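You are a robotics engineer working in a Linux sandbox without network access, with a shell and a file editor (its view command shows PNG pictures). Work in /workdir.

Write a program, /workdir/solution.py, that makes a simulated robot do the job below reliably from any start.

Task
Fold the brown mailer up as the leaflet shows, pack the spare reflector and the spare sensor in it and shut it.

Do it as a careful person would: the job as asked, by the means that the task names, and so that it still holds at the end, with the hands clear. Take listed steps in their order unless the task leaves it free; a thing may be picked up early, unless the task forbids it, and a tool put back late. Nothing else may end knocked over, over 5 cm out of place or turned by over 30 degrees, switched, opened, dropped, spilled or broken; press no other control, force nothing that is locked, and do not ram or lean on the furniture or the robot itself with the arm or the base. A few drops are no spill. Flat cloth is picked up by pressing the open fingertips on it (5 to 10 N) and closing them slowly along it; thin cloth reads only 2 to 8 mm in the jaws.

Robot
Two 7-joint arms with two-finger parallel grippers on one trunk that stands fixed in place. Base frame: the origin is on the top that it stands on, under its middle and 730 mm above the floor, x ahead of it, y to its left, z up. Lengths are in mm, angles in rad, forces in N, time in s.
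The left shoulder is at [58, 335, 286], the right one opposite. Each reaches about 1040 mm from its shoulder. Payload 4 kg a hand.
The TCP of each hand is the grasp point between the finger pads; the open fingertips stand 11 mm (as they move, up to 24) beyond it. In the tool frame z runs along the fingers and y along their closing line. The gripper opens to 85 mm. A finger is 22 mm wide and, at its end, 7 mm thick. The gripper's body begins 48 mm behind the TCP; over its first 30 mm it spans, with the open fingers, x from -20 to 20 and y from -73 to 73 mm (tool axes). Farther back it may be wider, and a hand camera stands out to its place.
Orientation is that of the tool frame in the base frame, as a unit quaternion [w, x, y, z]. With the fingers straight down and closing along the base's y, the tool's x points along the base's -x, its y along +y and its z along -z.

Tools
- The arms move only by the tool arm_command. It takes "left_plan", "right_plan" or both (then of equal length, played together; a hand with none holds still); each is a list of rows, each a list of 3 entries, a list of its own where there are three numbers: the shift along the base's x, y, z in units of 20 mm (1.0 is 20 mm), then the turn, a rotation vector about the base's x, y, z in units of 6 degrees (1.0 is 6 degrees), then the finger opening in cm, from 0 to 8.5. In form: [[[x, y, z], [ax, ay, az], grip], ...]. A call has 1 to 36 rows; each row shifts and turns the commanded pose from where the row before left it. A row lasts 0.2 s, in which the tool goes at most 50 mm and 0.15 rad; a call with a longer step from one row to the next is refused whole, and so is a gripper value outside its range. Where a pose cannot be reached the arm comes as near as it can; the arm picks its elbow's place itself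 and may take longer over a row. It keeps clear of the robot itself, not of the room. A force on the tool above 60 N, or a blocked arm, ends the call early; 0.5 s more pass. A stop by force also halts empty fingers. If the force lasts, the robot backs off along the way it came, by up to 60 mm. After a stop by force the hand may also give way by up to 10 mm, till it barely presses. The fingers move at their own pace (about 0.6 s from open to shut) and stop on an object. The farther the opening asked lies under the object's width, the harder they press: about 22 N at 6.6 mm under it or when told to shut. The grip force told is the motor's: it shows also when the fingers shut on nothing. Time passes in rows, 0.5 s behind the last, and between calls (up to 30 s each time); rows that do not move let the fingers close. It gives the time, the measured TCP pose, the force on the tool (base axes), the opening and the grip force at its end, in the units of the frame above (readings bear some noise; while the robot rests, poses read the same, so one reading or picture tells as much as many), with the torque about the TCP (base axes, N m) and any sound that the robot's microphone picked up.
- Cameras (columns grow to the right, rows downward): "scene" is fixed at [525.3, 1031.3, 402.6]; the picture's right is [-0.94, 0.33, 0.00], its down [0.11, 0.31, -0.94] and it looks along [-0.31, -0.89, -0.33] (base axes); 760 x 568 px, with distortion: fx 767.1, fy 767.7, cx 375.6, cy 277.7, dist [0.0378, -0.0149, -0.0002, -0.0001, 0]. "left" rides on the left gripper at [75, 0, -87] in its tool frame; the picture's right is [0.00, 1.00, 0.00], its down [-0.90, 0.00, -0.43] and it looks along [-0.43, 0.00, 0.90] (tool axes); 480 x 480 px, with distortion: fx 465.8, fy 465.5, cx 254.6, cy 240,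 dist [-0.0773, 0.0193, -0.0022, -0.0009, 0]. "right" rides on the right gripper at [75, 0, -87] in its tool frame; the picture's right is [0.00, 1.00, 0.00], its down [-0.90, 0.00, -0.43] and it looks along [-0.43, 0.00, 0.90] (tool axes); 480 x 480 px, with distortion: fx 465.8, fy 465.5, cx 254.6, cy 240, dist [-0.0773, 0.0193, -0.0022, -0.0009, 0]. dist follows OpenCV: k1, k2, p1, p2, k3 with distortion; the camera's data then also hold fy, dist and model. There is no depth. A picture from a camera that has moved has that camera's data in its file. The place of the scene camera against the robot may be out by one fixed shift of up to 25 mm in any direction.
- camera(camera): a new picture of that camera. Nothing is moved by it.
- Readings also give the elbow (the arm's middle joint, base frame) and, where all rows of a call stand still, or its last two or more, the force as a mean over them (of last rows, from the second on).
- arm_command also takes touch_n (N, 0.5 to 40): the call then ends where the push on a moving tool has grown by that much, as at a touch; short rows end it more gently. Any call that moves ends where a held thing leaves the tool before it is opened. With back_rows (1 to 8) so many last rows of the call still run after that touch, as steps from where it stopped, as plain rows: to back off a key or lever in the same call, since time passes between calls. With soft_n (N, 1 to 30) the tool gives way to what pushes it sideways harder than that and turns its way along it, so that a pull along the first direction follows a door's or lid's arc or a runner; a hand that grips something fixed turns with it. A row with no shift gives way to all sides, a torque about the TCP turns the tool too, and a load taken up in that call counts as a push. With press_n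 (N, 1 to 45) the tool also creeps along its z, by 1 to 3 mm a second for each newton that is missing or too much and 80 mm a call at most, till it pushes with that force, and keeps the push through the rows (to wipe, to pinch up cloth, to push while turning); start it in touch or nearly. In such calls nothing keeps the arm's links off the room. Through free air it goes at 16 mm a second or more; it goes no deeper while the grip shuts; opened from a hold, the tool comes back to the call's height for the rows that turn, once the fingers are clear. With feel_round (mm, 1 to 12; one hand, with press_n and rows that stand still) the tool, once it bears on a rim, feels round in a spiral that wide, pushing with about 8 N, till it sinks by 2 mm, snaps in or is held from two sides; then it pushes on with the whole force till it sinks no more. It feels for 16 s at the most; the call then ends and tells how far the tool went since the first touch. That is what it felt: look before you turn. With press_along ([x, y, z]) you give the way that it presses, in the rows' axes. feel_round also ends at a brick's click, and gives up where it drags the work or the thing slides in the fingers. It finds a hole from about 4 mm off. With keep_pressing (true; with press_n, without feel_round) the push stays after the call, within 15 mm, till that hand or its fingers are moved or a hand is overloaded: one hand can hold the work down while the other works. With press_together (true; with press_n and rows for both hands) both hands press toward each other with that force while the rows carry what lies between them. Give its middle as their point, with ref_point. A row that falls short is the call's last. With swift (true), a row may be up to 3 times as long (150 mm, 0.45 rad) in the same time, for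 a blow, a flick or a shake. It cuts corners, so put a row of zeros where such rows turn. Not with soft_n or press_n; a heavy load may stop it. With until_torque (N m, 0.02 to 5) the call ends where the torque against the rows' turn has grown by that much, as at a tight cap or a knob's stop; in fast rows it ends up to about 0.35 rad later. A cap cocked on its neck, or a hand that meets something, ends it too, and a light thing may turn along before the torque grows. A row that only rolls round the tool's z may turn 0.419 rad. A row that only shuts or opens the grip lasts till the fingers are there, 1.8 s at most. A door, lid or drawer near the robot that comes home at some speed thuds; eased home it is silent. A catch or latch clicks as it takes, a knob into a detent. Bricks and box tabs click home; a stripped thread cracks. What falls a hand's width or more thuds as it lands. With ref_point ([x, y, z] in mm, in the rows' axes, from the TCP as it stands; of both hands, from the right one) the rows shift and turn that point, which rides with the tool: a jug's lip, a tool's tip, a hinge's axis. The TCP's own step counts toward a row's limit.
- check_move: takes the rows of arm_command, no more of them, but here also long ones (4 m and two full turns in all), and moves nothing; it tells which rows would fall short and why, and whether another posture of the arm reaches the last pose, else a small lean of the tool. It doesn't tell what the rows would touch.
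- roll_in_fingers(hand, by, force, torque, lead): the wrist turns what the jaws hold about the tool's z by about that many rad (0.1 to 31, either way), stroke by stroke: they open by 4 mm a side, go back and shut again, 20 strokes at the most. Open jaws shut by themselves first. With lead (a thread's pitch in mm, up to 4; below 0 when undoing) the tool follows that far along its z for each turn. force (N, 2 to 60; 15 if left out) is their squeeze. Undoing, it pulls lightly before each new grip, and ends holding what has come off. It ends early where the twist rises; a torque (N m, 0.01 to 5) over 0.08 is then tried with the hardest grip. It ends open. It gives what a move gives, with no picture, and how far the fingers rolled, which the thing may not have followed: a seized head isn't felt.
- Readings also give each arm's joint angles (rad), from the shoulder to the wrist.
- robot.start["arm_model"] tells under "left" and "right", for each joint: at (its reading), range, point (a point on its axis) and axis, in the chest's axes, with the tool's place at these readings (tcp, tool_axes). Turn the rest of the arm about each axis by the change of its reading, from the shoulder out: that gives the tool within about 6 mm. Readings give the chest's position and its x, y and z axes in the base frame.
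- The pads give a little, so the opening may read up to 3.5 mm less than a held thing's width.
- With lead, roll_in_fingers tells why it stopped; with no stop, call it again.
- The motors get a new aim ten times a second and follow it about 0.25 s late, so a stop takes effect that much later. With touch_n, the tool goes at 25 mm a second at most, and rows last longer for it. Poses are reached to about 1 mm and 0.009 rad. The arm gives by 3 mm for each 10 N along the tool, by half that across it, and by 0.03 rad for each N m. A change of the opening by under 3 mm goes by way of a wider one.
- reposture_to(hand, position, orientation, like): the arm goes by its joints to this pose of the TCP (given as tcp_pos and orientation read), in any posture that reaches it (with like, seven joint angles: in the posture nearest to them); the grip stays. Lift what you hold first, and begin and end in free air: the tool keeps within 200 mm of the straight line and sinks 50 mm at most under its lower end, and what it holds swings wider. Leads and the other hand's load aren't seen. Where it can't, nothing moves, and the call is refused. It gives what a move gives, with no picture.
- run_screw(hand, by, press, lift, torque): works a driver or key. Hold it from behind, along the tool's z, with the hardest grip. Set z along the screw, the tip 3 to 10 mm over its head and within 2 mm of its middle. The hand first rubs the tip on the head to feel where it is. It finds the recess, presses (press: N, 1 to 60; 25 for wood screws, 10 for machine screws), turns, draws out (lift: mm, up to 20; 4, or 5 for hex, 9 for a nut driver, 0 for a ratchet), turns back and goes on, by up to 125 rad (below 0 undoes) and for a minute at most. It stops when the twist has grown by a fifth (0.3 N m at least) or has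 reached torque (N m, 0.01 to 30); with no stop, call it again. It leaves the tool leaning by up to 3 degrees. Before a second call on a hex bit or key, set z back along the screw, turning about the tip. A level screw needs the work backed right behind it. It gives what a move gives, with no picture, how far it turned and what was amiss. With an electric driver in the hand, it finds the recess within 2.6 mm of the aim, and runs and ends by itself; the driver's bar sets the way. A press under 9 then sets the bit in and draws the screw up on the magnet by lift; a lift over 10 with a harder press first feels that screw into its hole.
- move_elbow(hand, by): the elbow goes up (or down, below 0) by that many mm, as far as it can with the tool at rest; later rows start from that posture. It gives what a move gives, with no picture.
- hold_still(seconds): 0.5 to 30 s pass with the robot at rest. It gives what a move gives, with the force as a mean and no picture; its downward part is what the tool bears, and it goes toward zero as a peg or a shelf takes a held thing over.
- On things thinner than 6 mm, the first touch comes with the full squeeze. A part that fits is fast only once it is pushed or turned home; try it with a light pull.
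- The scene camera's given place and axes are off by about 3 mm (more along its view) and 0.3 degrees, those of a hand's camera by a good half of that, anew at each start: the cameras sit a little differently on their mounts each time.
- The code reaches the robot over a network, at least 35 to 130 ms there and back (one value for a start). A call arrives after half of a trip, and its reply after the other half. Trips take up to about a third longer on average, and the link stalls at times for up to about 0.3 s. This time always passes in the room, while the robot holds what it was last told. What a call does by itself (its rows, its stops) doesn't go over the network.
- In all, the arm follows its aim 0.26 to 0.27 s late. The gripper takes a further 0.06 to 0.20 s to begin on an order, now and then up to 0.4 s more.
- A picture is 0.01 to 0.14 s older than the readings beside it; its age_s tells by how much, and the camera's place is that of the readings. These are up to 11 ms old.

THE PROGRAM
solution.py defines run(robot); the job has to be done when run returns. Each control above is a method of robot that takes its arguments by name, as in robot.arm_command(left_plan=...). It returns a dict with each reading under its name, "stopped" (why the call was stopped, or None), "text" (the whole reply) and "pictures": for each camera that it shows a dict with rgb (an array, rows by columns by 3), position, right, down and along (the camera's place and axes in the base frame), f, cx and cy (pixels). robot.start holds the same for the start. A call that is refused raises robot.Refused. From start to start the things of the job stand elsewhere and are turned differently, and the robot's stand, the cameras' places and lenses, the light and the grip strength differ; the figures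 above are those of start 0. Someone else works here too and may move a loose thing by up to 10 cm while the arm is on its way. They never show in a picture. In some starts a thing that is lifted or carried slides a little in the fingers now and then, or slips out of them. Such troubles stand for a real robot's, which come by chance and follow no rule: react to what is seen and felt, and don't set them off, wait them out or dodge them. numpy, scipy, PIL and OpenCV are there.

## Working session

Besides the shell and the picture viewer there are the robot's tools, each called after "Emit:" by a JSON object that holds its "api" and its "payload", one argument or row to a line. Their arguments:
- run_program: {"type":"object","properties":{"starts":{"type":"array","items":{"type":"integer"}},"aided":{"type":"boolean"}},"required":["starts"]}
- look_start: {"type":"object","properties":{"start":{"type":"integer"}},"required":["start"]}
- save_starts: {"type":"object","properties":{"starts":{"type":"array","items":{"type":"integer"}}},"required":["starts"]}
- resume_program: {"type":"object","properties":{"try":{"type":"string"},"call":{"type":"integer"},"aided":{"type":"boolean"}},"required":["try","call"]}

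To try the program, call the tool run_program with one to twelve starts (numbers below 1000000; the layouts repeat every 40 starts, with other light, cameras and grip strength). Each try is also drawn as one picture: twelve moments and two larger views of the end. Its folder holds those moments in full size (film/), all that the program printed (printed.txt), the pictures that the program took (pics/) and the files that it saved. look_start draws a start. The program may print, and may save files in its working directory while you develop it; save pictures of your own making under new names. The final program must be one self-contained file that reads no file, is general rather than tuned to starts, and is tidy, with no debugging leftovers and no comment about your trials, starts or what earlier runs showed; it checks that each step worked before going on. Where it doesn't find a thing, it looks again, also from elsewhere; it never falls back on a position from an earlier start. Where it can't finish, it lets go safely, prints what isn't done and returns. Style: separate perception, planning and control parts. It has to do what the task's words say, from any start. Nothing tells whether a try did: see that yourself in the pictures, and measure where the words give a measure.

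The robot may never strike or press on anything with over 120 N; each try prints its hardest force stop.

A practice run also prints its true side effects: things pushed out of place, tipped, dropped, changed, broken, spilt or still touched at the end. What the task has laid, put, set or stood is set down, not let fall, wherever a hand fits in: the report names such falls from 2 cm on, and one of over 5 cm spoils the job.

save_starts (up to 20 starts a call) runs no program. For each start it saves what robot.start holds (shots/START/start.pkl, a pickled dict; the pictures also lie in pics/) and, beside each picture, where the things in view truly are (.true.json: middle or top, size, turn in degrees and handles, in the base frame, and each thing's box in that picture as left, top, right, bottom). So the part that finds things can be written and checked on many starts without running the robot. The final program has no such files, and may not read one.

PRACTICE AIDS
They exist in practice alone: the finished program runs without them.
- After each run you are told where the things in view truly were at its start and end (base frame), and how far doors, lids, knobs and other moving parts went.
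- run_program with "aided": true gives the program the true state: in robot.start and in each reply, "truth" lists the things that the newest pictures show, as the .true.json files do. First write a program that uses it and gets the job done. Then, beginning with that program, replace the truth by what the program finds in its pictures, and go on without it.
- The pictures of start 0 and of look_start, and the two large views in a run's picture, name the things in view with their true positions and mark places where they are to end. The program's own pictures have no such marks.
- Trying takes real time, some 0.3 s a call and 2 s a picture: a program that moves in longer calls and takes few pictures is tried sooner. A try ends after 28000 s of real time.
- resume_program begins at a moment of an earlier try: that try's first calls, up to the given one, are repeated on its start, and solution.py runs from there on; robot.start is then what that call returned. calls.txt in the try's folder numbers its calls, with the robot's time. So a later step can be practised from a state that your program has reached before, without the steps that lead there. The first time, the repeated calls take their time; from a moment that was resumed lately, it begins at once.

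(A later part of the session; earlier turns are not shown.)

Emit:
{"api": "run_program", "payload": {
  "starts": [130,90,156,152,154,161,164,145,158,159,143,20],
  "aided": true
}}

```text
start 130: the program ran to its end; ended at 308 s after 109 calls; force stops 0; side effects: none; picture: runs/083_start130/film.png
truly, at the start (base frame, mm): brown mailer middle [227.0, -67.0, 2.0], turned 85.0 degrees; spare reflector middle [82.0, 166.0, 9.0], turned 148.0 degrees; brown mailer inside top [223.0, -67.0, 3.0], turned 85.0 degrees; spare sensor middle [171.0, -426.0, 11.0], turned 168.0 degrees; brown mailer right front ear middle [335.0, 58.0, 2.0], turned to -0.0 degrees (shut 90.0, open 0.0); brown mailer front wall middle [324.0, -76.0, 2.0], turned to 0.0 degrees (shut 90.0, open 0.0); brown mailer right outer wall middle [239.0, 72.0, 2.0], turned to 0.0 degrees (shut 90.0, open 0.0); brown mailer right wall top middle [243.0, 107.0, 2.0], turned to 0.0 degrees (shut 90.0, open 0.0); dustpan middle [370.0, -900.0, 399.0], turned -90.0 degrees; brown mailer right inner wall middle [246.0, 141.0, 2.0], turned to 0.0 degrees (shut 90.0, open 0.0); brown mailer left front ear middle [311.0, -210.0, 2.0], turned to -0.0 degrees (shut 90.0, open 0.0); brown mailer right back ear middle [143.0, 76.0, 2.0], turned to 0.0 degrees (shut 90.0, open 0.0); brown mailer back wall middle [129.0, -59.0, 2.0], turned to -0.0 degrees (shut 90.0, open 0.0); brown mailer left outer wall middle [214.0, -207.0, 2.0], turned to 0.0 degrees (shut 90.0, open 0.0); brown mailer left wall top middle [211.0, -242.0, 2.0], turned to 0.0 degrees (shut 90.0, open 0.0); brown mailer left inner wall middle [208.0, -276.0, 2.0], turned to 0.0 degrees (shut 90.0, open 0.0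)
truly, at the end (base frame, mm): brown mailer middle [281.0, -1.0, 2.0], turned 91.0 degrees; spare reflector middle [264.0, 321.0, 9.0], turned -180.0 degrees; brown mailer inside top [277.0, -1.0, 3.0], turned 91.0 degrees; spare sensor middle [171.0, -426.0, 11.0], turned 168.0 degrees; brown mailer left front ear middle [367.0, -127.0, 34.0], turned to -43.9 degrees (shut 90.0, open 0.0); brown mailer right front ear middle [363.0, 126.0, 34.0], turned to -43.9 degrees (shut 90.0, open 0.0); brown mailer right outer wall middle [279.0, 139.0, 2.0], turned to 0.2 degrees (shut 90.0, open 0.0); brown mailer right wall top middle [278.0, 174.0, 2.0], turned to -0.0 degrees (shut 90.0, open 0.0); brown mailer left outer wall middle [283.0, -141.0, 2.0], turned to 0.3 degrees (shut 90.0, open 0.0); brown mailer left wall top middle [283.0, -176.0, 2.0], turned to -0.0 degrees (shut 90.0, open 0.0); brown mailer front wall middle [344.0, 0.0, 33.0], turned to 95.4 degrees (shut 90.0, open 0.0); brown mailer right inner wall middle [278.0, 208.0, 2.0], turned to -0.0 degrees (shut 90.0, open 0.0); brown mailer left inner wall middle [283.0, -210.0, 2.0], turned to -0.0 degrees (shut 90.0, open 0.0); brown mailer right back ear middle [182.0, 132.0, 2.0], turned to 0.1 degrees (shut 90.0, open 0.0); brown mailer left back ear middle [186.0, -137.0, 2.0], turned to 0.1 degrees (shut 90.0, open 0.0); brown mailer back wall middle [182.0, -3.0, 2.0], turned to 0.0 degrees (shut 90.0, open 0.0)
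truly, parts that move: brown mailer right front ear turns from 90 (shut) to 0 (open) degrees: -0 at the start, -78.9 to -0 on the way, -43.9 at the end; brown mailer front wall turns from 90 (shut) to 0 (open) degrees: 0 at the start, 0 to 162.2 on the way, 95.4 at the end; brown mailer right outer wall turns from 90 (shut) to 0 (open) degrees: 0 at the start, 0 to 0.3 on the way, 0.2 at the end; brown mailer right wall top turns from 90 (shut) to 0 (open) degrees: 0 at the start, 0 to 0 on the way, -0 at the end; brown mailer right inner wall turns from 90 (shut) to 0 (open) degrees: 0 at the start, 0 to 0 on the way, -0 at the end; brown mailer left front ear turns from 90 (shut) to 0 (open) degrees: -0 at the start, -78.9 to -0 on the way, -43.9 at the end; brown mailer right back ear turns from 90 (shut) to 0 (open) degrees: 0 at the start, 0 to 0.1 on the way, 0.1 at the end; brown mailer back wall turns from 90 (shut) to 0 (open) degrees: -0 at the start, -0 to 0.8 on the way, 0 at the end
fold front wall: the front wall does not stay up
fold front wall: the front wall does not stay up
fold front wall: the front wall does not stay up
Done: the mailer is folded, packed and shut.

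start 90: the program ran to its end; ended at 149 s after 60 calls; force stops 2, the hardest at 64 N; side effects: none; picture: runs/083_start90/film.png
truly, at the start (base frame, mm): brown mailer middle [227.0, -67.0, 2.0], turned 85.0 degrees; spare reflector middle [82.0, 166.0, 9.0], turned 148.0 degrees; brown mailer inside top [223.0, -67.0, 3.0], turned 85.0 degrees; spare sensor middle [171.0, -426.0, 11.0], turned 168.0 degrees; dustpan middle [370.0, -900.0, 399.0], turned -90.0 degrees; brown mailer front wall middle [324.0, -76.0, 2.0], turned to 0.0 degrees (shut 90.0, open 0.0); brown mailer right front ear middle [335.0, 58.0, 2.0], turned to -0.0 degrees (shut 90.0, open 0.0); brown mailer right outer wall middle [239.0, 72.0, 2.0], turned to 0.0 degrees (shut 90.0, open 0.0); brown mailer right wall top middle [243.0, 107.0, 2.0], turned to 0.0 degrees (shut 90.0, open 0.0); brown mailer left front ear middle [311.0, -210.0, 2.0], turned to -0.0 degrees (shut 90.0, open 0.0); brown mailer right inner wall middle [246.0, 141.0, 2.0], turned to 0.0 degrees (shut 90.0, open 0.0); brown mailer left outer wall middle [214.0, -207.0, 2.0], turned to 0.0 degrees (shut 90.0, open 0.0); brown mailer back wall middle [129.0, -58.0, 2.0], turned to -0.0 degrees (shut 90.0, open 0.0); brown mailer right back ear middle [143.0, 76.0, 2.0], turned to 0.0 degrees (shut 90.0, open 0.0); brown mailer left wall top middle [211.0, -241.0, 2.0], turned to 0.0 degrees (shut 90.0, open 0.0); brown mailer left inner wall middle [208.0, -276.0, 2.0], turned to 0.0 degrees (shut 90.0, open 0.0)
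truly, at the end (base frame, mm): brown mailer middle [276.0, -2.0, 2.0], turned 90.0 degrees; spare reflector middle [265.0, 319.0, 9.0], turned 179.0 degrees; brown mailer inside top [272.0, -2.0, 3.0], turned 90.0 degrees; spare sensor middle [171.0, -426.0, 11.0], turned 168.0 degrees; brown mailer left front ear middle [364.0, -130.0, 30.0], turned to -38.6 degrees (shut 90.0, open 0.0); brown mailer right front ear middle [363.0, 127.0, 30.0], turned to -38.6 degrees (shut 90.0, open 0.0); brown mailer left outer wall middle [277.0, -142.0, 2.0], turned to 0.2 degrees (shut 90.0, open 0.0); brown mailer left wall top middle [277.0, -177.0, 2.0], turned to -0.0 degrees (shut 90.0, open 0.0); brown mailer right outer wall middle [275.0, 138.0, 2.0], turned to 0.1 degrees (shut 90.0, open 0.0); brown mailer right wall top middle [275.0, 173.0, 2.0], turned to -0.0 degrees (shut 90.0, open 0.0); brown mailer front wall middle [345.0, -2.0, 33.0], turned to 86.0 degrees (shut 90.0, open 0.0); brown mailer left inner wall middle [278.0, -211.0, 2.0], turned to -0.0 degrees (shut 90.0, open 0.0); brown mailer right inner wall middle [275.0, 207.0, 2.0], turned to -0.0 degrees (shut 90.0, open 0.0); brown mailer left back ear middle [180.0, -138.0, 2.0], turned to 0.1 degrees (shut 90.0, open 0.0); brown mailer right back ear middle [179.0, 132.0, 2.0], turned to 0.1 degrees (shut 90.0, open 0.0); brown mailer back wall middle [178.0, -3.0, 2.0], turned to 0.0 degrees (shut 90.0, open 0.0)
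truly, parts that move: brown mailer front wall turns from 90 (shut) to 0 (open) degrees: 0 at the start, 0 to 161.7 on the way, 86 at the end; brown mailer right front ear turns from 90 (shut) to 0 (open) degrees: -0 at the start, -78.9 to -0 on the way, -38.6 at the end; brown mailer right outer wall turns from 90 (shut) to 0 (open) degrees: 0 at the start, 0 to 0.1 on the way, 0.1 at the end; brown mailer right wall top turns from 90 (shut) to 0 (open) degrees: 0 at the start, 0 to 0 on the way, -0 at the end; brown mailer left front ear turns from 90 (shut) to 0 (open) degrees: -0 at the start, -78.9 to -0 on the way, -38.6 at the end; brown mailer right inner wall turns from 90 (shut) to 0 (open) degrees: 0 at the start, 0 to 0 on the way, -0 at the end; brown mailer left outer wall turns from 90 (shut) to 0 (open) degrees: 0 at the start, 0 to 0.2 on the way, 0.2 at the end; brown mailer back wall turns from 90 (shut) to 0 (open) degrees: -0 at the start, -0 to 0.5 on the way, 0 at the end
Done: the mailer is folded, packed and shut.

start 156: the program ran to its end; ended at 170 s after 65 calls; force stops 0; side effects: none; picture: runs/083_start156/film.png
truly, at the start (base frame, mm): brown mailer middle [190.0, -77.0, 2.0], turned 55.0 degrees; spare reflector middle [262.0, 237.0, 9.0], turned 94.0 degrees; brown mailer inside top [187.0, -75.0, 3.0], turned 55.0 degrees; spare sensor middle [291.0, -421.0, 11.0], turned -122.0 degrees; brown mailer right front ear middle [346.0, -22.0, 2.0], turned to -0.0 degrees (shut 90.0, open 0.0); brown mailer right inner wall middle [309.0, 95.0, 2.0], turned to 0.0 degrees (shut 90.0, open 0.0); brown mailer right wall top middle [290.0, 66.0, 2.0], turned to 0.0 degrees (shut 90.0, open 0.0); brown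 mailer left front ear middle [193.0, -243.0, 2.0], turned to -0.0 degrees (shut 90.0, open 0.0); brown mailer right outer wall middle [270.0, 38.0, 2.0], turned to 0.0 degrees (shut 90.0, open 0.0); brown mailer front wall middle [270.0, -133.0, 2.0], turned to 0.0 degrees (shut 90.0, open 0.0)
truly, at the end (base frame, mm): brown mailer middle [279.0, -2.0, 2.0], turned 90.0 degrees; spare reflector middle [262.0, 320.0, 9.0], turned 180.0 degrees; brown mailer inside top [275.0, -2.0, 3.0], turned 90.0 degrees; spare sensor middle [291.0, -421.0, 11.0], turned -122.0 degrees; brown mailer right front ear middle [365.0, 127.0, 31.0], turned to -38.8 degrees (shut 90.0, open 0.0); brown mailer left front ear middle [367.0, -129.0, 31.0], turned to -38.8 degrees (shut 90.0, open 0.0); brown mailer right outer wall middle [278.0, 138.0, 2.0], turned to 0.2 degrees (shut 90.0, open 0.0); brown mailer right wall top middle [277.0, 173.0, 2.0], turned to -0.0 degrees (shut 90.0, open 0.0); brown mailer left outer wall middle [280.0, -142.0, 2.0], turned to 0.3 degrees (shut 90.0, open 0.0); brown mailer left wall top middle [280.0, -177.0, 2.0], turned to -0.0 degrees (shut 90.0, open 0.0); brown mailer front wall middle [347.0, -1.0, 33.0], turned to 86.7 degrees (shut 90.0, open 0.0); brown mailer right inner wall middle [277.0, 207.0, 2.0], turned to -0.0 degrees (shut 90.0, open 0.0); brown mailer left inner wall middle [280.0, -211.0, 2.0], turned to -0.0 degrees (shut 90.0, open 0.0); brown mailer right back ear middle [181.0, 132.0, 2.0], turned to 0.1 degrees (shut 90.0, open 0.0); brown mailer left back ear middle [183.0, -137.0, 2.0], turned to 0.1 degrees (shut 90.0, open 0.0); brown mailer back wall middle [181.0, -3.0, 2.0], turned to 0.0 degrees (shut 90.0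, open 0.0)
truly, parts that move: brown mailer right front ear turns from 90 (shut) to 0 (open) degrees: -0 at the start, -78.8 to -0 on the way, -38.8 at the end; brown mailer right inner wall turns from 90 (shut) to 0 (open) degrees: 0 at the start, 0 to 0 on the way, -0 at the end; brown mailer right wall top turns from 90 (shut) to 0 (open) degrees: 0 at the start, 0 to 0 on the way, -0 at the end; brown mailer left front ear turns from 90 (shut) to 0 (open) degrees: -0 at the start, -78.8 to -0 on the way, -38.8 at the end; brown mailer right outer wall turns from 90 (shut) to 0 (open) degrees: 0 at the start, 0 to 0.2 on the way, 0.2 at the end; brown mailer front wall turns from 90 (shut) to 0 (open) degrees: 0 at the start, 0 to 161.8 on the way, 86.7 at the end; brown mailer right back ear turns from 90 (shut) to 0 (open) degrees: 0 at the start, 0 to 0.1 on the way, 0.1 at the end; brown mailer left outer wall turns from 90 (shut) to 0 (open) degrees: 0 at the start, 0 to 0.3 on the way, 0.3 at the end
Done: the mailer is folded, packed and shut.

start 152: the program ran to its end; ended at 269 s after 110 calls; force stops 0; side effects: none; picture: runs/083_start152/film.png
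truly, at the start (base frame, mm): brown mailer middle [252.0, -150.0, 2.0], turned 55.0 degrees; spare reflector middle [57.0, 186.0, 9.0], turned 77.0 degrees; brown mailer inside top [249.0, -148.0, 3.0], turned 55.0 degrees; spare sensor middle [202.0, -436.0, 11.0], turned 60.0 degrees; brown mailer right front ear middle [409.0, -96.0, 2.0], turned to -0.0 degrees (shut 90.0, open 0.0); brown mailer right wall top middle [353.0, -7.0, 2.0], turned to 0.0 degrees (shut 90.0, open 0.0); brown mailer right inner wall middle [373.0, 21.0, 2.0], turned to 0.0 degrees (shut 90.0, open 0.0); brown mailer right outer wall middle [333.0, -36.0, 2.0], turned to 0.0 degrees (shut 90.0, open 0.0); brown mailer front wall middle [332.0, -207.0, 2.0], turned to 0.0 degrees (shut 90.0, open 0.0); brown mailer right back ear middle [251.0, 16.0, 2.0], turned to 0.0 degrees (shut 90.0, open 0.0); brown mailer left front ear middle [253.0, -316.0, 2.0], turned to -0.0 degrees (shut 90.0, open 0.0); brown mailer back wall middle [172.0, -93.0, 2.0], turned to -0.0 degrees (shut 90.0, open 0.0)
truly, at the end (base frame, mm): brown mailer middle [279.0, 0.0, 2.0], turned 90.0 degrees; spare reflector middle [265.0, 321.0, 9.0], turned 180.0 degrees; brown mailer inside top [275.0, 0.0, 3.0], turned 90.0 degrees; spare sensor middle [202.0, -436.0, 11.0], turned 60.0 degrees; brown mailer right front ear middle [366.0, 128.0, 31.0], turned to -38.8 degrees (shut 90.0, open 0.0); brown mailer left front ear middle [365.0, -128.0, 31.0], turned to -38.8 degrees (shut 90.0, open 0.0); brown mailer right outer wall middle [279.0, 140.0, 2.0], turned to 0.3 degrees (shut 90.0, open 0.0); brown mailer left outer wall middle [279.0, -140.0, 2.0], turned to 0.4 degrees (shut 90.0, open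 0.0); brown mailer right wall top middle [279.0, 175.0, 2.0], turned to -0.0 degrees (shut 90.0, open 0.0); brown mailer front wall middle [347.0, 0.0, 33.0], turned to 86.7 degrees (shut 90.0, open 0.0); brown mailer left wall top middle [278.0, -175.0, 2.0], turned to -0.0 degrees (shut 90.0, open 0.0); brown mailer right inner wall middle [279.0, 209.0, 2.0], turned to -0.0 degrees (shut 90.0, open 0.0); brown mailer left inner wall middle [278.0, -209.0, 2.0], turned to -0.0 degrees (shut 90.0, open 0.0); brown mailer right back ear middle [182.0, 135.0, 2.0], turned to 0.3 degrees (shut 90.0, open 0.0); brown mailer left back ear middle [182.0, -135.0, 2.0], turned to 0.1 degrees (shut 90.0, open 0.0); brown mailer back wall middle [180.0, 0.0, 2.0], turned to 0.0 degrees (shut 90.0, open 0.0)
truly, parts that move: brown mailer right front ear turns from 90 (shut) to 0 (open) degrees: -0 at the start, -78.8 to -0 on the way, -38.8 at the end; brown mailer right wall top turns from 90 (shut) to 0 (open) degrees: 0 at the start, 0 to 0 on the way, -0 at the end; brown mailer right inner wall turns from 90 (shut) to 0 (open) degrees: 0 at the start, 0 to 0 on the way, -0 at the end; brown mailer right outer wall turns from 90 (shut) to 0 (open) degrees: 0 at the start, 0 to 0.3 on the way, 0.3 at the end; brown mailer front wall turns from 90 (shut) to 0 (open) degrees: 0 at the start, 0 to 161.8 on the way, 86.7 at the end; brown mailer right back ear turns from 90 (shut) to 0 (open) degrees: 0 at the start, 0 to 0.3 on the way, 0.3 at the end; brown mailer left front ear turns from 90 (shut) to 0 (open) degrees: -0 at the start, -78.8 to -0 on the way, -38.8 at the end; brown mailer back wall turns from 90 (shut) to 0 (open) degrees: -0 at the start, -0 to 1.4 on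 the way, 0 at the end
clear away: the fingers missed the reflector
clear away: the fingers missed the reflector
Done: the mailer is folded, packed and shut.

start 154: the program ran to its end; ended at 234 s after 83 calls; force stops 0; side effects: none; picture: runs/083_start154/film.png
truly, at the start (base frame, mm): brown mailer middle [204.0, -77.0, 2.0], turned 92.0 degrees; spare reflector middle [26.0, 144.0, 9.0], turned 63.0 degrees; brown mailer inside top [200.0, -77.0, 3.0], turned 92.0 degrees; spare sensor middle [209.0, -450.0, 11.0], turned -130.0 degrees; brown mailer front wall middle [302.0, -73.0, 2.0], turned to 0.0 degrees (shut 90.0, open 0.0); brown mailer left front ear middle [306.0, -208.0, 2.0], turned to -0.0 degrees (shut 90.0, open 0.0); brown mailer right front ear middle [296.0, 62.0, 2.0], turned to -0.0 degrees (shut 90.0, open 0.0); brown mailer left outer wall middle [210.0, -217.0, 2.0], turned to 0.0 degrees (shut 90.0, open 0.0); brown mailer right outer wall middle [199.0, 63.0, 2.0], turned to 0.0 degrees (shut 90.0, open 0.0); brown mailer left wall top middle [211.0, -252.0, 2.0], turned to 0.0 degrees (shut 90.0, open 0.0); brown mailer left inner wall middle [212.0, -286.0, 2.0], turned to 0.0 degrees (shut 90.0, open 0.0); brown mailer right wall top middle [198.0, 98.0, 2.0], turned to 0.0 degrees (shut 90.0, open 0.0)
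truly, at the end (base frame, mm): brown mailer middle [278.0, -2.0, 2.0], turned 90.0 degrees; spare reflector middle [292.0, -531.0, 9.0], turned 0.0 degrees; brown mailer inside top [274.0, -2.0, 3.0], turned 90.0 degrees; spare sensor middle [209.0, -450.0, 11.0], turned -130.0 degrees; brown mailer left front ear middle [363.0, -129.0, 32.0], turned to -41.6 degrees (shut 90.0, open 0.0); brown mailer right front ear middle [363.0, 125.0, 32.0], turned to -41.6 degrees (shut 90.0, open 0.0); brown mailer left outer wall middle [277.0, -142.0, 2.0], turned to 0.3 degrees (shut 90.0, open 0.0); brown mailer left wall top middle [277.0, -176.0, 2.0], turned to -0.0 degrees (shut 90.0, open 0.0); brown mailer right outer wall middle [278.0, 138.0, 2.0], turned to 0.5 degrees (shut 90.0, open 0.0); brown mailer front wall middle [343.0, -2.0, 33.0], turned to 92.1 degrees (shut 90.0, open 0.0); brown mailer right wall top middle [278.0, 173.0, 2.0], turned to -0.0 degrees (shut 90.0, open 0.0); brown mailer left inner wall middle [277.0, -211.0, 2.0], turned to -0.0 degrees (shut 90.0, open 0.0); brown mailer right inner wall middle [278.0, 208.0, 2.0], turned to -0.0 degrees (shut 90.0, open 0.0); brown mailer left back ear middle [181.0, -136.0, 2.0], turned to 0.2 degrees (shut 90.0, open 0.0); brown mailer right back ear middle [181.0, 134.0, 2.0], turned to 0.2 degrees (shut 90.0, open 0.0); brown mailer back wall middle [180.0, -1.0, 2.0], turned to 0.0 degrees (shut 90.0, open 0.0)
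truly, parts that move: brown mailer front wall turns from 90 (shut) to 0 (open) degrees: 0 at the start, 0 to 162 on the way, 92.1 at the end; brown mailer left front ear turns from 90 (shut) to 0 (open) degrees: -0 at the start, -78.9 to -0 on the way, -41.6 at the end; brown mailer right front ear turns from 90 (shut) to 0 (open) degrees: -0 at the start, -78.9 to -0 on the way, -41.6 at the end; brown mailer left outer wall turns from 90 (shut) to 0 (open) degrees: 0 at the start, 0 to 0.3 on the way, 0.3 at the end; brown mailer right outer wall turns from 90 (shut) to 0 (open) degrees: 0 at the start, 0 to 0.5 on the way, 0.5 at the end; brown mailer left wall top turns from 90 (shut) to 0 (open) degrees: 0 at the start, 0 to 0 on the way, -0 at the end; brown mailer left inner wall turns from 90 (shut) to 0 (open) degrees: 0 at the start, 0 to 0 on the way, -0 at the end; brown mailer right wall top turns from 90 (shut) to 0 (open) degrees: 0 at the start, 0 to 0 on the way, -0 at the end
fold front wall: the front wall does not stay up
Done: the mailer is folded, packed and shut.

start 161: the program ran to its end; ended at 176 s after 64 calls; force stops 0; side effects: none; picture: runs/083_start161/film.png
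truly, at the start (base frame, mm): brown mailer middle [258.0, -129.0, 2.0], turned 106.0 degrees; spare reflector middle [48.0, 200.0, 9.0], turned -154.0 degrees; brown mailer inside top [254.0, -130.0, 3.0], turned 106.0 degrees; spare sensor middle [272.0, -446.0, 11.0], turned -43.0 degrees; brown mailer front wall middle [352.0, -103.0, 2.0], turned to 0.0 degrees (shut 90.0, open 0.0); brown mailer left front ear middle [388.0, -233.0, 2.0], turned to -0.0 degrees (shut 90.0, open 0.0); brown mailer right front ear middle [315.0, 27.0, 2.0], turned to -0.0 degrees (shut 90.0, open 0.0); dustpan middle [420.0, -950.0, 399.0], turned -90.0 degrees; brown mailer left outer wall middle [296.0, -264.0, 2.0], turned to 0.0 degrees (shut 90.0, open 0.0); brown mailer left inner wall middle [314.0, -330.0, 2.0], turned to 0.0 degrees (shut 90.0, open 0.0); brown mailer left wall top middle [305.0, -297.0, 2.0], turned to 0.0 degrees (shut 90.0, open 0.0); brown mailer right outer wall middle [220.0, 6.0, 2.0], turned to 0.0 degrees (shut 90.0, open 0.0); lid middle [280.0, -860.0, 22.0], turned -90.0 degrees
truly, at the end (base frame, mm): brown mailer middle [278.0, 0.0, 2.0], turned 90.0 degrees; spare reflector middle [232.0, 350.0, 9.0], turned -4.0 degrees; brown mailer inside top [274.0, 0.0, 3.0], turned 90.0 degrees; spare sensor middle [272.0, -446.0, 11.0], turned -43.0 degrees; brown mailer left front ear middle [365.0, -129.0, 30.0], turned to -38.6 degrees (shut 90.0, open 0.0); brown mailer right front ear middle [365.0, 128.0, 30.0], turned to -38.6 degrees (shut 90.0, open 0.0); brown mailer right outer wall middle [278.0, 140.0, 2.0], turned to 0.2 degrees (shut 90.0, open 0.0); brown mailer left outer wall middle [278.0, -140.0, 2.0], turned to 0.3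 degrees (shut 90.0, open 0.0); brown mailer left wall top middle [278.0, -175.0, 2.0], turned to -0.0 degrees (shut 90.0, open 0.0); brown mailer front wall middle [347.0, 0.0, 33.0], turned to 86.2 degrees (shut 90.0, open 0.0); brown mailer right wall top middle [278.0, 175.0, 2.0], turned to -0.0 degrees (shut 90.0, open 0.0); brown mailer left inner wall middle [278.0, -209.0, 2.0], turned to -0.0 degrees (shut 90.0, open 0.0); brown mailer right inner wall middle [278.0, 209.0, 2.0], turned to -0.0 degrees (shut 90.0, open 0.0); brown mailer right back ear middle [182.0, 135.0, 2.0], turned to 0.1 degrees (shut 90.0, open 0.0); brown mailer left back ear middle [181.0, -135.0, 2.0], turned to 0.1 degrees (shut 90.0, open 0.0); brown mailer back wall middle [180.0, 0.0, 2.0], turned to 0.0 degrees (shut 90.0, open 0.0)
truly, parts that move: brown mailer front wall turns from 90 (shut) to 0 (open) degrees: 0 at the start, 0 to 161.8 on the way, 86.2 at the end; brown mailer left front ear turns from 90 (shut) to 0 (open) degrees: -0 at the start, -78.8 to -0 on the way, -38.6 at the end; brown mailer right front ear turns from 90 (shut) to 0 (open) degrees: -0 at the start, -78.8 to -0 on the way, -38.6 at the end; brown mailer left outer wall turns from 90 (shut) to 0 (open) degrees: 0 at the start, 0 to 0.3 on the way, 0.3 at the end; brown mailer left inner wall turns from 90 (shut) to 0 (open) degrees: 0 at the start, 0 to 0 on the way, -0 at the end; brown mailer left wall top turns from 90 (shut) to 0 (open) degrees: 0 at the start, 0 to 0 on the way, -0 at the end; brown mailer right outer wall turns from 90 (shut) to 0 (open) degrees: 0 at the start, 0 to 0.2 on the way, 0.2 at the end; brown mailer left back ear turns from 90 (shut) to 0 (open) degrees: 0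 at the start, 0 to 0.1 on the way, 0.1 at the end
Done: the mailer is folded, packed and shut.

start 164: the program ran to its end; ended at 299 s after 130 calls; force stops 0; side effects: none; picture: runs/083_start164/film.png
truly, at the start (base frame, mm): brown mailer middle [202.0, 122.0, 2.0], turned 54.0 degrees; spare reflector middle [192.0, 409.0, 9.0], turned 178.0 degrees; brown mailer inside top [199.0, 125.0, 3.0], turned 54.0 degrees; spare sensor middle [98.0, -193.0, 11.0], turned -145.0 degrees; brown mailer front wall middle [281.0, 65.0, 2.0], turned to 0.0 degrees (shut 90.0, open 0.0); brown mailer right front ear middle [360.0, 175.0, 2.0], turned to -0.0 degrees (shut 90.0, open 0.0); brown mailer right outer wall middle [285.0, 236.0, 2.0], turned to 0.0 degrees (shut 90.0, open 0.0); brown mailer right wall top middle [305.0, 264.0, 2.0], turned to 0.0 degrees (shut 90.0, open 0.0); brown mailer left front ear middle [201.0, -44.0, 2.0], turned to -0.0 degrees (shut 90.0, open 0.0); brown mailer right inner wall middle [325.0, 292.0, 2.0], turned to 0.0 degrees (shut 90.0, open 0.0); brown mailer left outer wall middle [120.0, 9.0, 2.0], turned to 0.0 degrees (shut 90.0, open 0.0); brown mailer back wall middle [123.0, 180.0, 2.0], turned to -0.0 degrees (shut 90.0, open 0.0); brown mailer right back ear middle [203.0, 288.0, 2.0], turned to 0.0 degrees (shut 90.0, open 0.0); brown mailer left wall top middle [100.0, -19.0, 2.0], turned to 0.0 degrees (shut 90.0, open 0.0)
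truly, at the end (base frame, mm): brown mailer middle [280.0, 0.0, 2.0], turned 90.0 degrees; spare reflector middle [192.0, 409.0, 9.0], turned 178.0 degrees; brown mailer inside top [276.0, 0.0, 3.0], turned 90.0 degrees; spare sensor middle [259.0, -321.0, 11.0], turned -179.0 degrees; brown mailer right front ear middle [367.0, 129.0, 31.0], turned to -38.5 degrees (shut 90.0, open 0.0); brown mailer left front ear middle [368.0, -128.0, 31.0], turned to -38.5 degrees (shut 90.0, open 0.0); brown mailer right outer wall middle [280.0, 140.0, 2.0], turned to 0.3 degrees (shut 90.0, open 0.0); brown mailer left outer wall middle [281.0, -140.0, 2.0], turned to 0.5 degrees (shut 90.0, open 0.0); brown mailer right wall top middle [280.0, 175.0, 2.0], turned to -0.0 degrees (shut 90.0, open 0.0); brown mailer left wall top middle [281.0, -175.0, 2.0], turned to -0.0 degrees (shut 90.0, open 0.0); brown mailer front wall middle [349.0, 0.0, 33.0], turned to 86.3 degrees (shut 90.0, open 0.0); brown mailer right inner wall middle [280.0, 210.0, 2.0], turned to -0.0 degrees (shut 90.0, open 0.0); brown mailer left inner wall middle [281.0, -209.0, 2.0], turned to -0.0 degrees (shut 90.0, open 0.0); brown mailer left back ear middle [184.0, -135.0, 2.0], turned to 0.1 degrees (shut 90.0, open 0.0); brown mailer right back ear middle [183.0, 135.0, 2.0], turned to 0.1 degrees (shut 90.0, open 0.0); brown mailer back wall middle [182.0, 0.0, 2.0], turned to 0.0 degrees (shut 90.0, open 0.0)
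truly, parts that move: brown mailer front wall turns from 90 (shut) to 0 (open) degrees: 0 at the start, 0 to 161.7 on the way, 86.3 at the end; brown mailer right front ear turns from 90 (shut) to 0 (open) degrees: -0 at the start, -78.8 to -0 on the way, -38.5 at the end; brown mailer right outer wall turns from 90 (shut) to 0 (open) degrees: 0 at the start, 0 to 0.4 on the way, 0.3 at the end; brown mailer right wall top turns from 90 (shut) to 0 (open) degrees: 0 at the start, 0 to 0 on the way, -0 at the end; brown mailer left front ear turns from 90 (shut) to 0 (open) degrees: -0 at the start, -78.8 to -0 on the way, -38.5 at the end; brown mailer right inner wall turns from 90 (shut) to 0 (open) degrees: 0 at the start, 0 to 0 on the way, -0 at the end; brown mailer left outer wall turns from 90 (shut) to 0 (open) degrees: 0 at the start, 0 to 0.5 on the way, 0.5 at the end; brown mailer back wall turns from 90 (shut) to 0 (open) degrees: -0 at the start, -0 to 1.8 on the way, 0 at the end
fold front wall: a hand did not get to its place (out of reach)
fold front wall: a hand did not get to its place (out of reach)
Done: the mailer is folded, packed and shut.

start 145: the program ran to its end; ended at 168 s after 63 calls; force stops 0; side effects: none; picture: runs/083_start145/film.png
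truly, at the start (base frame, mm): brown mailer middle [233.0, -36.0, 2.0], turned 79.0 degrees; spare reflector middle [166.0, 251.0, 9.0], turned 72.0 degrees; brown mailer inside top [229.0, -35.0, 3.0], turned 79.0 degrees; spare sensor middle [233.0, -366.0, 11.0], turned 72.0 degrees; brown mailer right front ear middle [355.0, 77.0, 2.0], turned to -0.0 degrees (shut 90.0, open 0.0); brown mailer left front ear middle [302.0, -187.0, 2.0], turned to -0.0 degrees (shut 90.0, open 0.0); brown mailer right wall top middle [268.0, 135.0, 2.0], turned to 0.0 degrees (shut 90.0, open 0.0); brown mailer front wall middle [329.0, -55.0, 2.0], turned to 0.0 degrees (shut 90.0, open 0.0); brown mailer right outer wall middle [261.0, 101.0, 2.0], turned to 0.0 degrees (shut 90.0, open 0.0); brown mailer right inner wall middle [275.0, 169.0, 2.0], turned to 0.0 degrees (shut 90.0, open 0.0); brown mailer left wall top middle [199.0, -208.0, 2.0], turned to 0.0 degrees (shut 90.0, open 0.0); brown mailer left inner wall middle [192.0, -241.0, 2.0], turned to 0.0 degrees (shut 90.0, open 0.0); brown mailer left outer wall middle [206.0, -173.0, 2.0], turned to 0.0 degrees (shut 90.0, open 0.0); brown mailer right back ear middle [165.0, 115.0, 2.0], turned to 0.0 degrees (shut 90.0, open 0.0)
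truly, at the end (base frame, mm): brown mailer middle [277.0, 0.0, 2.0], turned 90.0 degrees; spare reflector middle [266.0, 320.0, 9.0], turned 180.0 degrees; brown mailer inside top [273.0, 0.0, 3.0], turned 90.0 degrees; spare sensor middle [233.0, -366.0, 11.0], turned 72.0 degrees; brown mailer right front ear middle [364.0, 128.0, 31.0], turned to -38.9 degrees (shut 90.0, open 0.0); brown mailer left front ear middle [364.0, -128.0, 31.0], turned to -38.9 degrees (shut 90.0, open 0.0); brown mailer right outer wall middle [277.0, 140.0, 2.0], turned to 0.1 degrees (shut 90.0, open 0.0); brown mailer left outer wall middle [277.0, -140.0, 2.0], turned to 0.2 degrees (shut 90.0, open 0.0); brown mailer right wall top middle [277.0, 175.0, 2.0], turned to -0.0 degrees (shut 90.0, open 0.0); brown mailer left wall top middle [277.0, -175.0, 2.0], turned to -0.0 degrees (shut 90.0, open 0.0); brown mailer front wall middle [346.0, 0.0, 33.0], turned to 86.4 degrees (shut 90.0, open 0.0); brown mailer right inner wall middle [277.0, 209.0, 2.0], turned to -0.0 degrees (shut 90.0, open 0.0); brown mailer left inner wall middle [277.0, -209.0, 2.0], turned to -0.0 degrees (shut 90.0, open 0.0); brown mailer right back ear middle [180.0, 135.0, 2.0], turned to 0.2 degrees (shut 90.0, open 0.0); brown mailer left back ear middle [181.0, -135.0, 2.0], turned to 0.1 degrees (shut 90.0, open 0.0); brown mailer back wall middle [179.0, 0.0, 2.0], turned to 0.0 degrees (shut 90.0, open 0.0)
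truly, parts that move: brown mailer right front ear turns from 90 (shut) to 0 (open) degrees: -0 at the start, -78.8 to -0 on the way, -38.9 at the end; brown mailer left front ear turns from 90 (shut) to 0 (open) degrees: -0 at the start, -78.8 to -0 on the way, -38.9 at the end; brown mailer right wall top turns from 90 (shut) to 0 (open) degrees: 0 at the start, 0 to 0 on the way, -0 at the end; brown mailer front wall turns from 90 (shut) to 0 (open) degrees: 0 at the start, 0 to 162 on the way, 86.4 at the end; brown mailer right outer wall turns from 90 (shut) to 0 (open) degrees: 0 at the start, 0 to 0.1 on the way, 0.1 at the end; brown mailer right inner wall turns from 90 (shut) to 0 (open) degrees: 0 at the start, 0 to 0 on the way, -0 at the end; brown mailer left wall top turns from 90 (shut) to 0 (open) degrees: 0 at the start, 0 to 0 on the way, -0 at the end; brown mailer left inner wall turns from 90 (shut) to 0 (open) degrees: 0 at the start, 0 to 0 on the way, -0 at the end
Done: the mailer is folded, packed and shut.

start 158: the program ran to its end; ended at 146 s after 52 calls; force stops 0; side effects: none; picture: runs/083_start158/film.png
truly, at the start (base frame, mm): brown mailer middle [156.0, -20.0, 2.0], turned 76.0 degrees; brown mailer inside top [153.0, -19.0, 3.0], turned 76.0 degrees; spare sensor middle [262.0, -374.0, 11.0], turned 111.0 degrees; brown mailer right front ear middle [283.0, 87.0, 2.0], turned to -0.0 degrees (shut 90.0, open 0.0); brown mailer front wall middle [251.0, -44.0, 2.0], turned to 0.0 degrees (shut 90.0, open 0.0); brown mailer right wall top middle [199.0, 149.0, 2.0], turned to 0.0 degrees (shut 90.0, open 0.0); brown mailer right inner wall middle [208.0, 183.0, 2.0], turned to 0.0 degrees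 (shut 90.0, open 0.0); brown mailer right outer wall middle [191.0, 116.0, 2.0], turned to 0.0 degrees (shut 90.0, open 0.0); brown mailer left front ear middle [217.0, -174.0, 2.0], turned to -0.0 degrees (shut 90.0, open 0.0); brown mailer right back ear middle [96.0, 134.0, 2.0], turned to 0.0 degrees (shut 90.0, open 0.0)
truly, at the end (base frame, mm): brown mailer middle [279.0, 1.0, 2.0], turned 90.0 degrees; spare reflector middle [180.0, 308.0, 9.0], turned 159.0 degrees; brown mailer inside top [275.0, 1.0, 3.0], turned 90.0 degrees; spare sensor middle [262.0, -374.0, 11.0], turned 111.0 degrees; brown mailer left front ear middle [366.0, -127.0, 31.0], turned to -38.5 degrees (shut 90.0, open 0.0); brown mailer right front ear middle [366.0, 129.0, 31.0], turned to -38.5 degrees (shut 90.0, open 0.0); brown mailer left outer wall middle [279.0, -139.0, 2.0], turned to 0.2 degrees (shut 90.0, open 0.0); brown mailer right outer wall middle [279.0, 141.0, 2.0], turned to 0.1 degrees (shut 90.0, open 0.0); brown mailer front wall middle [347.0, 1.0, 33.0], turned to 86.3 degrees (shut 90.0, open 0.0); brown mailer left wall top middle [279.0, -174.0, 2.0], turned to -0.0 degrees (shut 90.0, open 0.0); brown mailer right wall top middle [279.0, 176.0, 2.0], turned to 0.0 degrees (shut 90.0, open 0.0); brown mailer left inner wall middle [279.0, -208.0, 2.0], turned to -0.0 degrees (shut 90.0, open 0.0); brown mailer right inner wall middle [279.0, 210.0, 2.0], turned to -0.0 degrees (shut 90.0, open 0.0); brown mailer left back ear middle [182.0, -134.0, 2.0], turned to 0.1 degrees (shut 90.0, open 0.0); brown mailer right back ear middle [182.0, 136.0, 2.0], turned to 0.2 degrees (shut 90.0, open 0.0); brown mailer back wall middle [181.0, 1.0, 2.0], turned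 to 0.0 degrees (shut 90.0, open 0.0)
truly, parts that move: brown mailer right front ear turns from 90 (shut) to 0 (open) degrees: -0 at the start, -78.8 to -0 on the way, -38.5 at the end; brown mailer front wall turns from 90 (shut) to 0 (open) degrees: 0 at the start, 0 to 161.7 on the way, 86.3 at the end; brown mailer right wall top turns from 90 (shut) to 0 (open) degrees: 0 at the start, 0 to 0 on the way, 0 at the end; brown mailer right inner wall turns from 90 (shut) to 0 (open) degrees: 0 at the start, 0 to 0 on the way, -0 at the end; brown mailer right outer wall turns from 90 (shut) to 0 (open) degrees: 0 at the start, 0 to 0.2 on the way, 0.1 at the end; brown mailer left front ear turns from 90 (shut) to 0 (open) degrees: -0 at the start, -78.8 to -0 on the way, -38.5 at the end; brown mailer right back ear turns from 90 (shut) to 0 (open) degrees: 0 at the start, 0 to 0.2 on the way, 0.2 at the end; brown mailer left wall top turns from 90 (shut) to 0 (open) degrees: 0 at the start, 0 to 0 on the way, -0 at the end
Done: the mailer is folded, packed and shut.

start 159: the program ran to its end; ended at 140 s after 50 calls; force stops 0; side effects: none; picture: runs/083_start159/film.png
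truly, at the start (base frame, mm): brown mailer middle [163.0, -11.0, 2.0], turned 69.0 degrees; spare reflector middle [198.0, 362.0, 9.0], turned -126.0 degrees; brown mailer inside top [159.0, -10.0, 3.0], turned 69.0 degrees; spare sensor middle [225.0, -341.0, 11.0], turned 69.0 degrees; brown mailer right front ear middle [302.0, 79.0, 2.0], turned to -0.0 degrees (shut 90.0, open 0.0); brown mailer front wall middle [254.0, -47.0, 2.0], turned to 0.0 degrees (shut 90.0, open 0.0); brown mailer right inner wall middle [238.0, 184.0, 2.0], turned to 0.0 degrees (shut 90.0, open 0.0); brown mailer right wall top middle [226.0, 152.0, 2.0], turned to 0.0 degrees (shut 90.0, open 0.0); brown mailer left front ear middle [204.0, -172.0, 2.0], turned to -0.0 degrees (shut 90.0, open 0.0); brown mailer right outer wall middle [213.0, 119.0, 2.0], turned to 0.0 degrees (shut 90.0, open 0.0); brown mailer left outer wall middle [112.0, -142.0, 2.0], turned to 0.0 degrees (shut 90.0, open 0.0); brown mailer right back ear middle [121.0, 149.0, 2.0], turned to 0.0 degrees (shut 90.0, open 0.0)
truly, at the end (base frame, mm): brown mailer middle [277.0, 0.0, 2.0], turned 90.0 degrees; spare reflector middle [198.0, 362.0, 9.0], turned -126.0 degrees; brown mailer inside top [273.0, 0.0, 3.0], turned 90.0 degrees; spare sensor middle [225.0, -341.0, 11.0], turned 69.0 degrees; brown mailer right front ear middle [366.0, 129.0, 29.0], turned to -38.6 degrees (shut 90.0, open 0.0); brown mailer left front ear middle [366.0, -128.0, 29.0], turned to -38.6 degrees (shut 90.0, open 0.0); brown mailer left outer wall middle [277.0, -140.0, 2.0], turned to 0.3 degrees (shut 90.0, open 0.0); brown mailer right outer wall middle [277.0, 140.0, 2.0], turned to 0.2 degrees (shut 90.0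, open 0.0); brown mailer left wall top middle [277.0, -174.0, 2.0], turned to -0.0 degrees (shut 90.0, open 0.0); brown mailer right wall top middle [277.0, 175.0, 2.0], turned to -0.0 degrees (shut 90.0, open 0.0); brown mailer front wall middle [348.0, 0.0, 33.0], turned to 82.3 degrees (shut 90.0, open 0.0); brown mailer left inner wall middle [278.0, -209.0, 2.0], turned to -0.0 degrees (shut 90.0, open 0.0); brown mailer right inner wall middle [277.0, 210.0, 2.0], turned to -0.0 degrees (shut 90.0, open 0.0); brown mailer left back ear middle [181.0, -135.0, 2.0], turned to 0.3 degrees (shut 90.0, open 0.0); brown mailer right back ear middle [180.0, 135.0, 2.0], turned to 0.1 degrees (shut 90.0, open 0.0); brown mailer back wall middle [179.0, 0.0, 2.0], turned to 0.0 degrees (shut 90.0, open 0.0)
truly, parts that move: brown mailer right front ear turns from 90 (shut) to 0 (open) degrees: -0 at the start, -78.9 to -0 on the way, -38.6 at the end; brown mailer front wall turns from 90 (shut) to 0 (open) degrees: 0 at the start, 0 to 161.8 on the way, 82.3 at the end; brown mailer right inner wall turns from 90 (shut) to 0 (open) degrees: 0 at the start, 0 to 0 on the way, -0 at the end; brown mailer right wall top turns from 90 (shut) to 0 (open) degrees: 0 at the start, 0 to 0 on the way, -0 at the end; brown mailer left front ear turns from 90 (shut) to 0 (open) degrees: -0 at the start, -78.9 to 0.3 on the way, -38.6 at the end; brown mailer right outer wall turns from 90 (shut) to 0 (open) degrees: 0 at the start, 0 to 0.2 on the way, 0.2 at the end; brown mailer left outer wall turns from 90 (shut) to 0 (open) degrees: 0 at the start, 0 to 0.5 on the way, 0.3 at the end; brown mailer right back ear turns from 90 (shut) to 0 (open) degrees: 0 at the start, 0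 to 0.1 on the way, 0.1 at the end
Done: the mailer is folded, packed and shut.

start 143: the program ran to its end; ended at 236 s after 95 calls; force stops 0; side effects: none; picture: runs/083_start143/film.png
truly, at the start (base frame, mm): brown mailer middle [198.0, 89.0, 2.0], turned 58.0 degrees; spare reflector middle [164.0, 402.0, 9.0], turned 45.0 degrees; brown mailer inside top [195.0, 91.0, 3.0], turned 58.0 degrees; spare sensor middle [44.0, -241.0, 11.0], turned 2.0 degrees; rusty roller middle [185.0, 884.0, 28.0], turned 90.0 degrees; brown mailer front wall middle [281.0, 37.0, 2.0], turned to 0.0 degrees (shut 90.0, open 0.0); rusty roller middle [185.0, 956.0, 28.0], turned 90.0 degrees; roller cradle middle [185.0, 920.0, 10.0], turned 90.0 degrees; brown mailer right front ear middle [352.0, 152.0, 2.0], turned to -0.0 degrees (shut 90.0, open 0.0); brown mailer left front ear middle [209.0, -77.0, 2.0], turned to -0.0 degrees (shut 90.0, open 0.0); brown mailer right outer wall middle [273.0, 207.0, 2.0], turned to 0.0 degrees (shut 90.0, open 0.0); brown mailer right wall top middle [291.0, 237.0, 2.0], turned to 0.0 degrees (shut 90.0, open 0.0); brown mailer right inner wall middle [309.0, 266.0, 2.0], turned to 0.0 degrees (shut 90.0, open 0.0); brown mailer left outer wall middle [124.0, -30.0, 2.0], turned to 0.0 degrees (shut 90.0, open 0.0); brown mailer back wall middle [115.0, 141.0, 2.0], turned to -0.0 degrees (shut 90.0, open 0.0); brown mailer left wall top middle [106.0, -60.0, 2.0], turned to 0.0 degrees (shut 90.0, open 0.0)
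truly, at the end (base frame, mm): brown mailer middle [279.0, 1.0, 2.0], turned 90.0 degrees; spare reflector middle [164.0, 402.0, 9.0], turned 45.0 degrees; brown mailer inside top [275.0, 1.0, 3.0], turned 90.0 degrees; spare sensor middle [300.0, 365.0, 11.0], turned 180.0 degrees; brown mailer right front ear middle [366.0, 129.0, 31.0], turned to -38.7 degrees (shut 90.0, open 0.0); brown mailer left front ear middle [366.0, -128.0, 31.0], turned to -38.7 degrees (shut 90.0, open 0.0); brown mailer right outer wall middle [279.0, 141.0, 2.0], turned to 0.2 degrees (shut 90.0, open 0.0); brown mailer left outer wall middle [279.0, -139.0, 2.0], turned to 0.3 degrees (shut 90.0, open 0.0); brown mailer front wall middle [347.0, 1.0, 33.0], turned to 86.7 degrees (shut 90.0, open 0.0); brown mailer right wall top middle [279.0, 176.0, 2.0], turned to -0.0 degrees (shut 90.0, open 0.0); brown mailer left wall top middle [279.0, -174.0, 2.0], turned to -0.0 degrees (shut 90.0, open 0.0); brown mailer left inner wall middle [279.0, -208.0, 2.0], turned to -0.0 degrees (shut 90.0, open 0.0); brown mailer right inner wall middle [279.0, 210.0, 2.0], turned to -0.0 degrees (shut 90.0, open 0.0); brown mailer right back ear middle [182.0, 136.0, 2.0], turned to 0.1 degrees (shut 90.0, open 0.0); brown mailer left back ear middle [182.0, -134.0, 2.0], turned to 0.1 degrees (shut 90.0, open 0.0); brown mailer back wall middle [181.0, 1.0, 2.0], turned to 0.0 degrees (shut 90.0, open 0.0)
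truly, parts that move: brown mailer front wall turns from 90 (shut) to 0 (open) degrees: 0 at the start, 0 to 161.7 on the way, 86.7 at the end; brown mailer right front ear turns from 90 (shut) to 0 (open) degrees: -0 at the start, -78.8 to -0 on the way, -38.7 at the end; brown mailer left front ear turns from 90 (shut) to 0 (open) degrees: -0 at the start, -78.8 to -0 on the way, -38.7 at the end; brown mailer right outer wall turns from 90 (shut) to 0 (open) degrees: 0 at the start, 0 to 0.2 on the way, 0.2 at the end; brown mailer right wall top turns from 90 (shut) to 0 (open) degrees: 0 at the start, 0 to 0 on the way, -0 at the end; brown mailer right inner wall turns from 90 (shut) to 0 (open) degrees: 0 at the start, 0 to 0 on the way, -0 at the end; brown mailer left outer wall turns from 90 (shut) to 0 (open) degrees: 0 at the start, 0 to 0.4 on the way, 0.3 at the end; brown mailer back wall turns from 90 (shut) to 0 (open) degrees: -0 at the start, -0 to 1 on the way, 0 at the end
clear away: the fingers missed the sensor
Done: the mailer is folded, packed and shut.

start 20: the program ran to its end; ended at 174 s after 67 calls; force stops 0; side effects: none; picture: runs/083_start20/film.png
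truly, at the start (base frame, mm): brown mailer middle [222.0, -104.0, 2.0], turned 62.0 degrees; spare reflector middle [242.0, 184.0, 9.0], turned -63.0 degrees; brown mailer inside top [219.0, -103.0, 3.0], turned 62.0 degrees; spare sensor middle [252.0, -596.0, 11.0], turned -68.0 degrees; lid middle [280.0, -860.0, 22.0], turned -90.0 degrees; brown mailer right front ear middle [371.0, -31.0, 2.0], turned to -0.0 degrees (shut 90.0, open 0.0); brown mailer front wall middle [308.0, -151.0, 2.0], turned to 0.0 degrees (shut 90.0, open 0.0); penetrating oil can middle [280.0, -860.0, -51.0], turned -90.0 degrees; dustpan middle [420.0, -950.0, 399.0], turned -90.0 degrees; brown mailer right wall top middle [305.0, 50.0, 2.0], turned to 0.0 degrees (shut 90.0, open 0.0); brown mailer right outer wall middle [289.0, 19.0, 2.0], turned to 0.0 degrees (shut 90.0, open 0.0); brown mailer right inner wall middle [321.0, 80.0, 2.0], turned to 0.0 degrees (shut 90.0, open 0.0); leaflet middle [-145.0, -459.0, 133.0], turned 97.0 degrees
truly, at the end (base frame, mm): brown mailer middle [279.0, -1.0, 2.0], turned 90.0 degrees; spare reflector middle [264.0, 319.0, 9.0], turned 0.0 degrees; brown mailer inside top [275.0, -1.0, 3.0], turned 90.0 degrees; spare sensor middle [252.0, -596.0, 11.0], turned -68.0 degrees; brown mailer left front ear middle [366.0, -130.0, 31.0], turned to -38.7 degrees (shut 90.0, open 0.0); brown mailer right front ear middle [366.0, 127.0, 31.0], turned to -38.7 degrees (shut 90.0, open 0.0); brown mailer left outer wall middle [279.0, -141.0, 2.0], turned to 0.4 degrees (shut 90.0, open 0.0); brown mailer left wall top middle [278.0, -176.0, 2.0], turned to -0.0 degrees (shut 90.0, open 0.0); brown mailer right outer wall middle [279.0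, 139.0, 2.0], turned to 0.2 degrees (shut 90.0, open 0.0); brown mailer front wall middle [347.0, -1.0, 33.0], turned to 86.5 degrees (shut 90.0, open 0.0); brown mailer right wall top middle [279.0, 174.0, 2.0], turned to -0.0 degrees (shut 90.0, open 0.0); brown mailer left inner wall middle [278.0, -210.0, 2.0], turned to -0.0 degrees (shut 90.0, open 0.0); brown mailer right inner wall middle [280.0, 208.0, 2.0], turned to -0.0 degrees (shut 90.0, open 0.0); brown mailer left back ear middle [182.0, -136.0, 2.0], turned to 0.1 degrees (shut 90.0, open 0.0); brown mailer right back ear middle [183.0, 134.0, 2.0], turned to 0.2 degrees (shut 90.0, open 0.0); brown mailer back wall middle [181.0, -1.0, 2.0], turned to 0.0 degrees (shut 90.0, open 0.0)
truly, parts that move: brown mailer right front ear turns from 90 (shut) to 0 (open) degrees: -0 at the start, -78.9 to -0 on the way, -38.7 at the end; brown mailer front wall turns from 90 (shut) to 0 (open) degrees: 0 at the start, 0 to 161.8 on the way, 86.5 at the end; brown mailer right wall top turns from 90 (shut) to 0 (open) degrees: 0 at the start, 0 to 0 on the way, -0 at the end; brown mailer right outer wall turns from 90 (shut) to 0 (open) degrees: 0 at the start, 0 to 0.2 on the way, 0.2 at the end; brown mailer right inner wall turns from 90 (shut) to 0 (open) degrees: 0 at the start, 0 to 0 on the way, -0 at the end; brown mailer left front ear turns from 90 (shut) to 0 (open) degrees: -0 at the start, -78.9 to -0 on the way, -38.7 at the end; brown mailer left outer wall turns from 90 (shut) to 0 (open) degrees: 0 at the start, 0 to 0.4 on the way, 0.4 at the end; brown mailer left wall top turns from 90 (shut) to 0 (open) degrees: 0 at the start, 0 to 0 on the way, -0 at the end
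Done: the mailer is folded, packed and shut.
```

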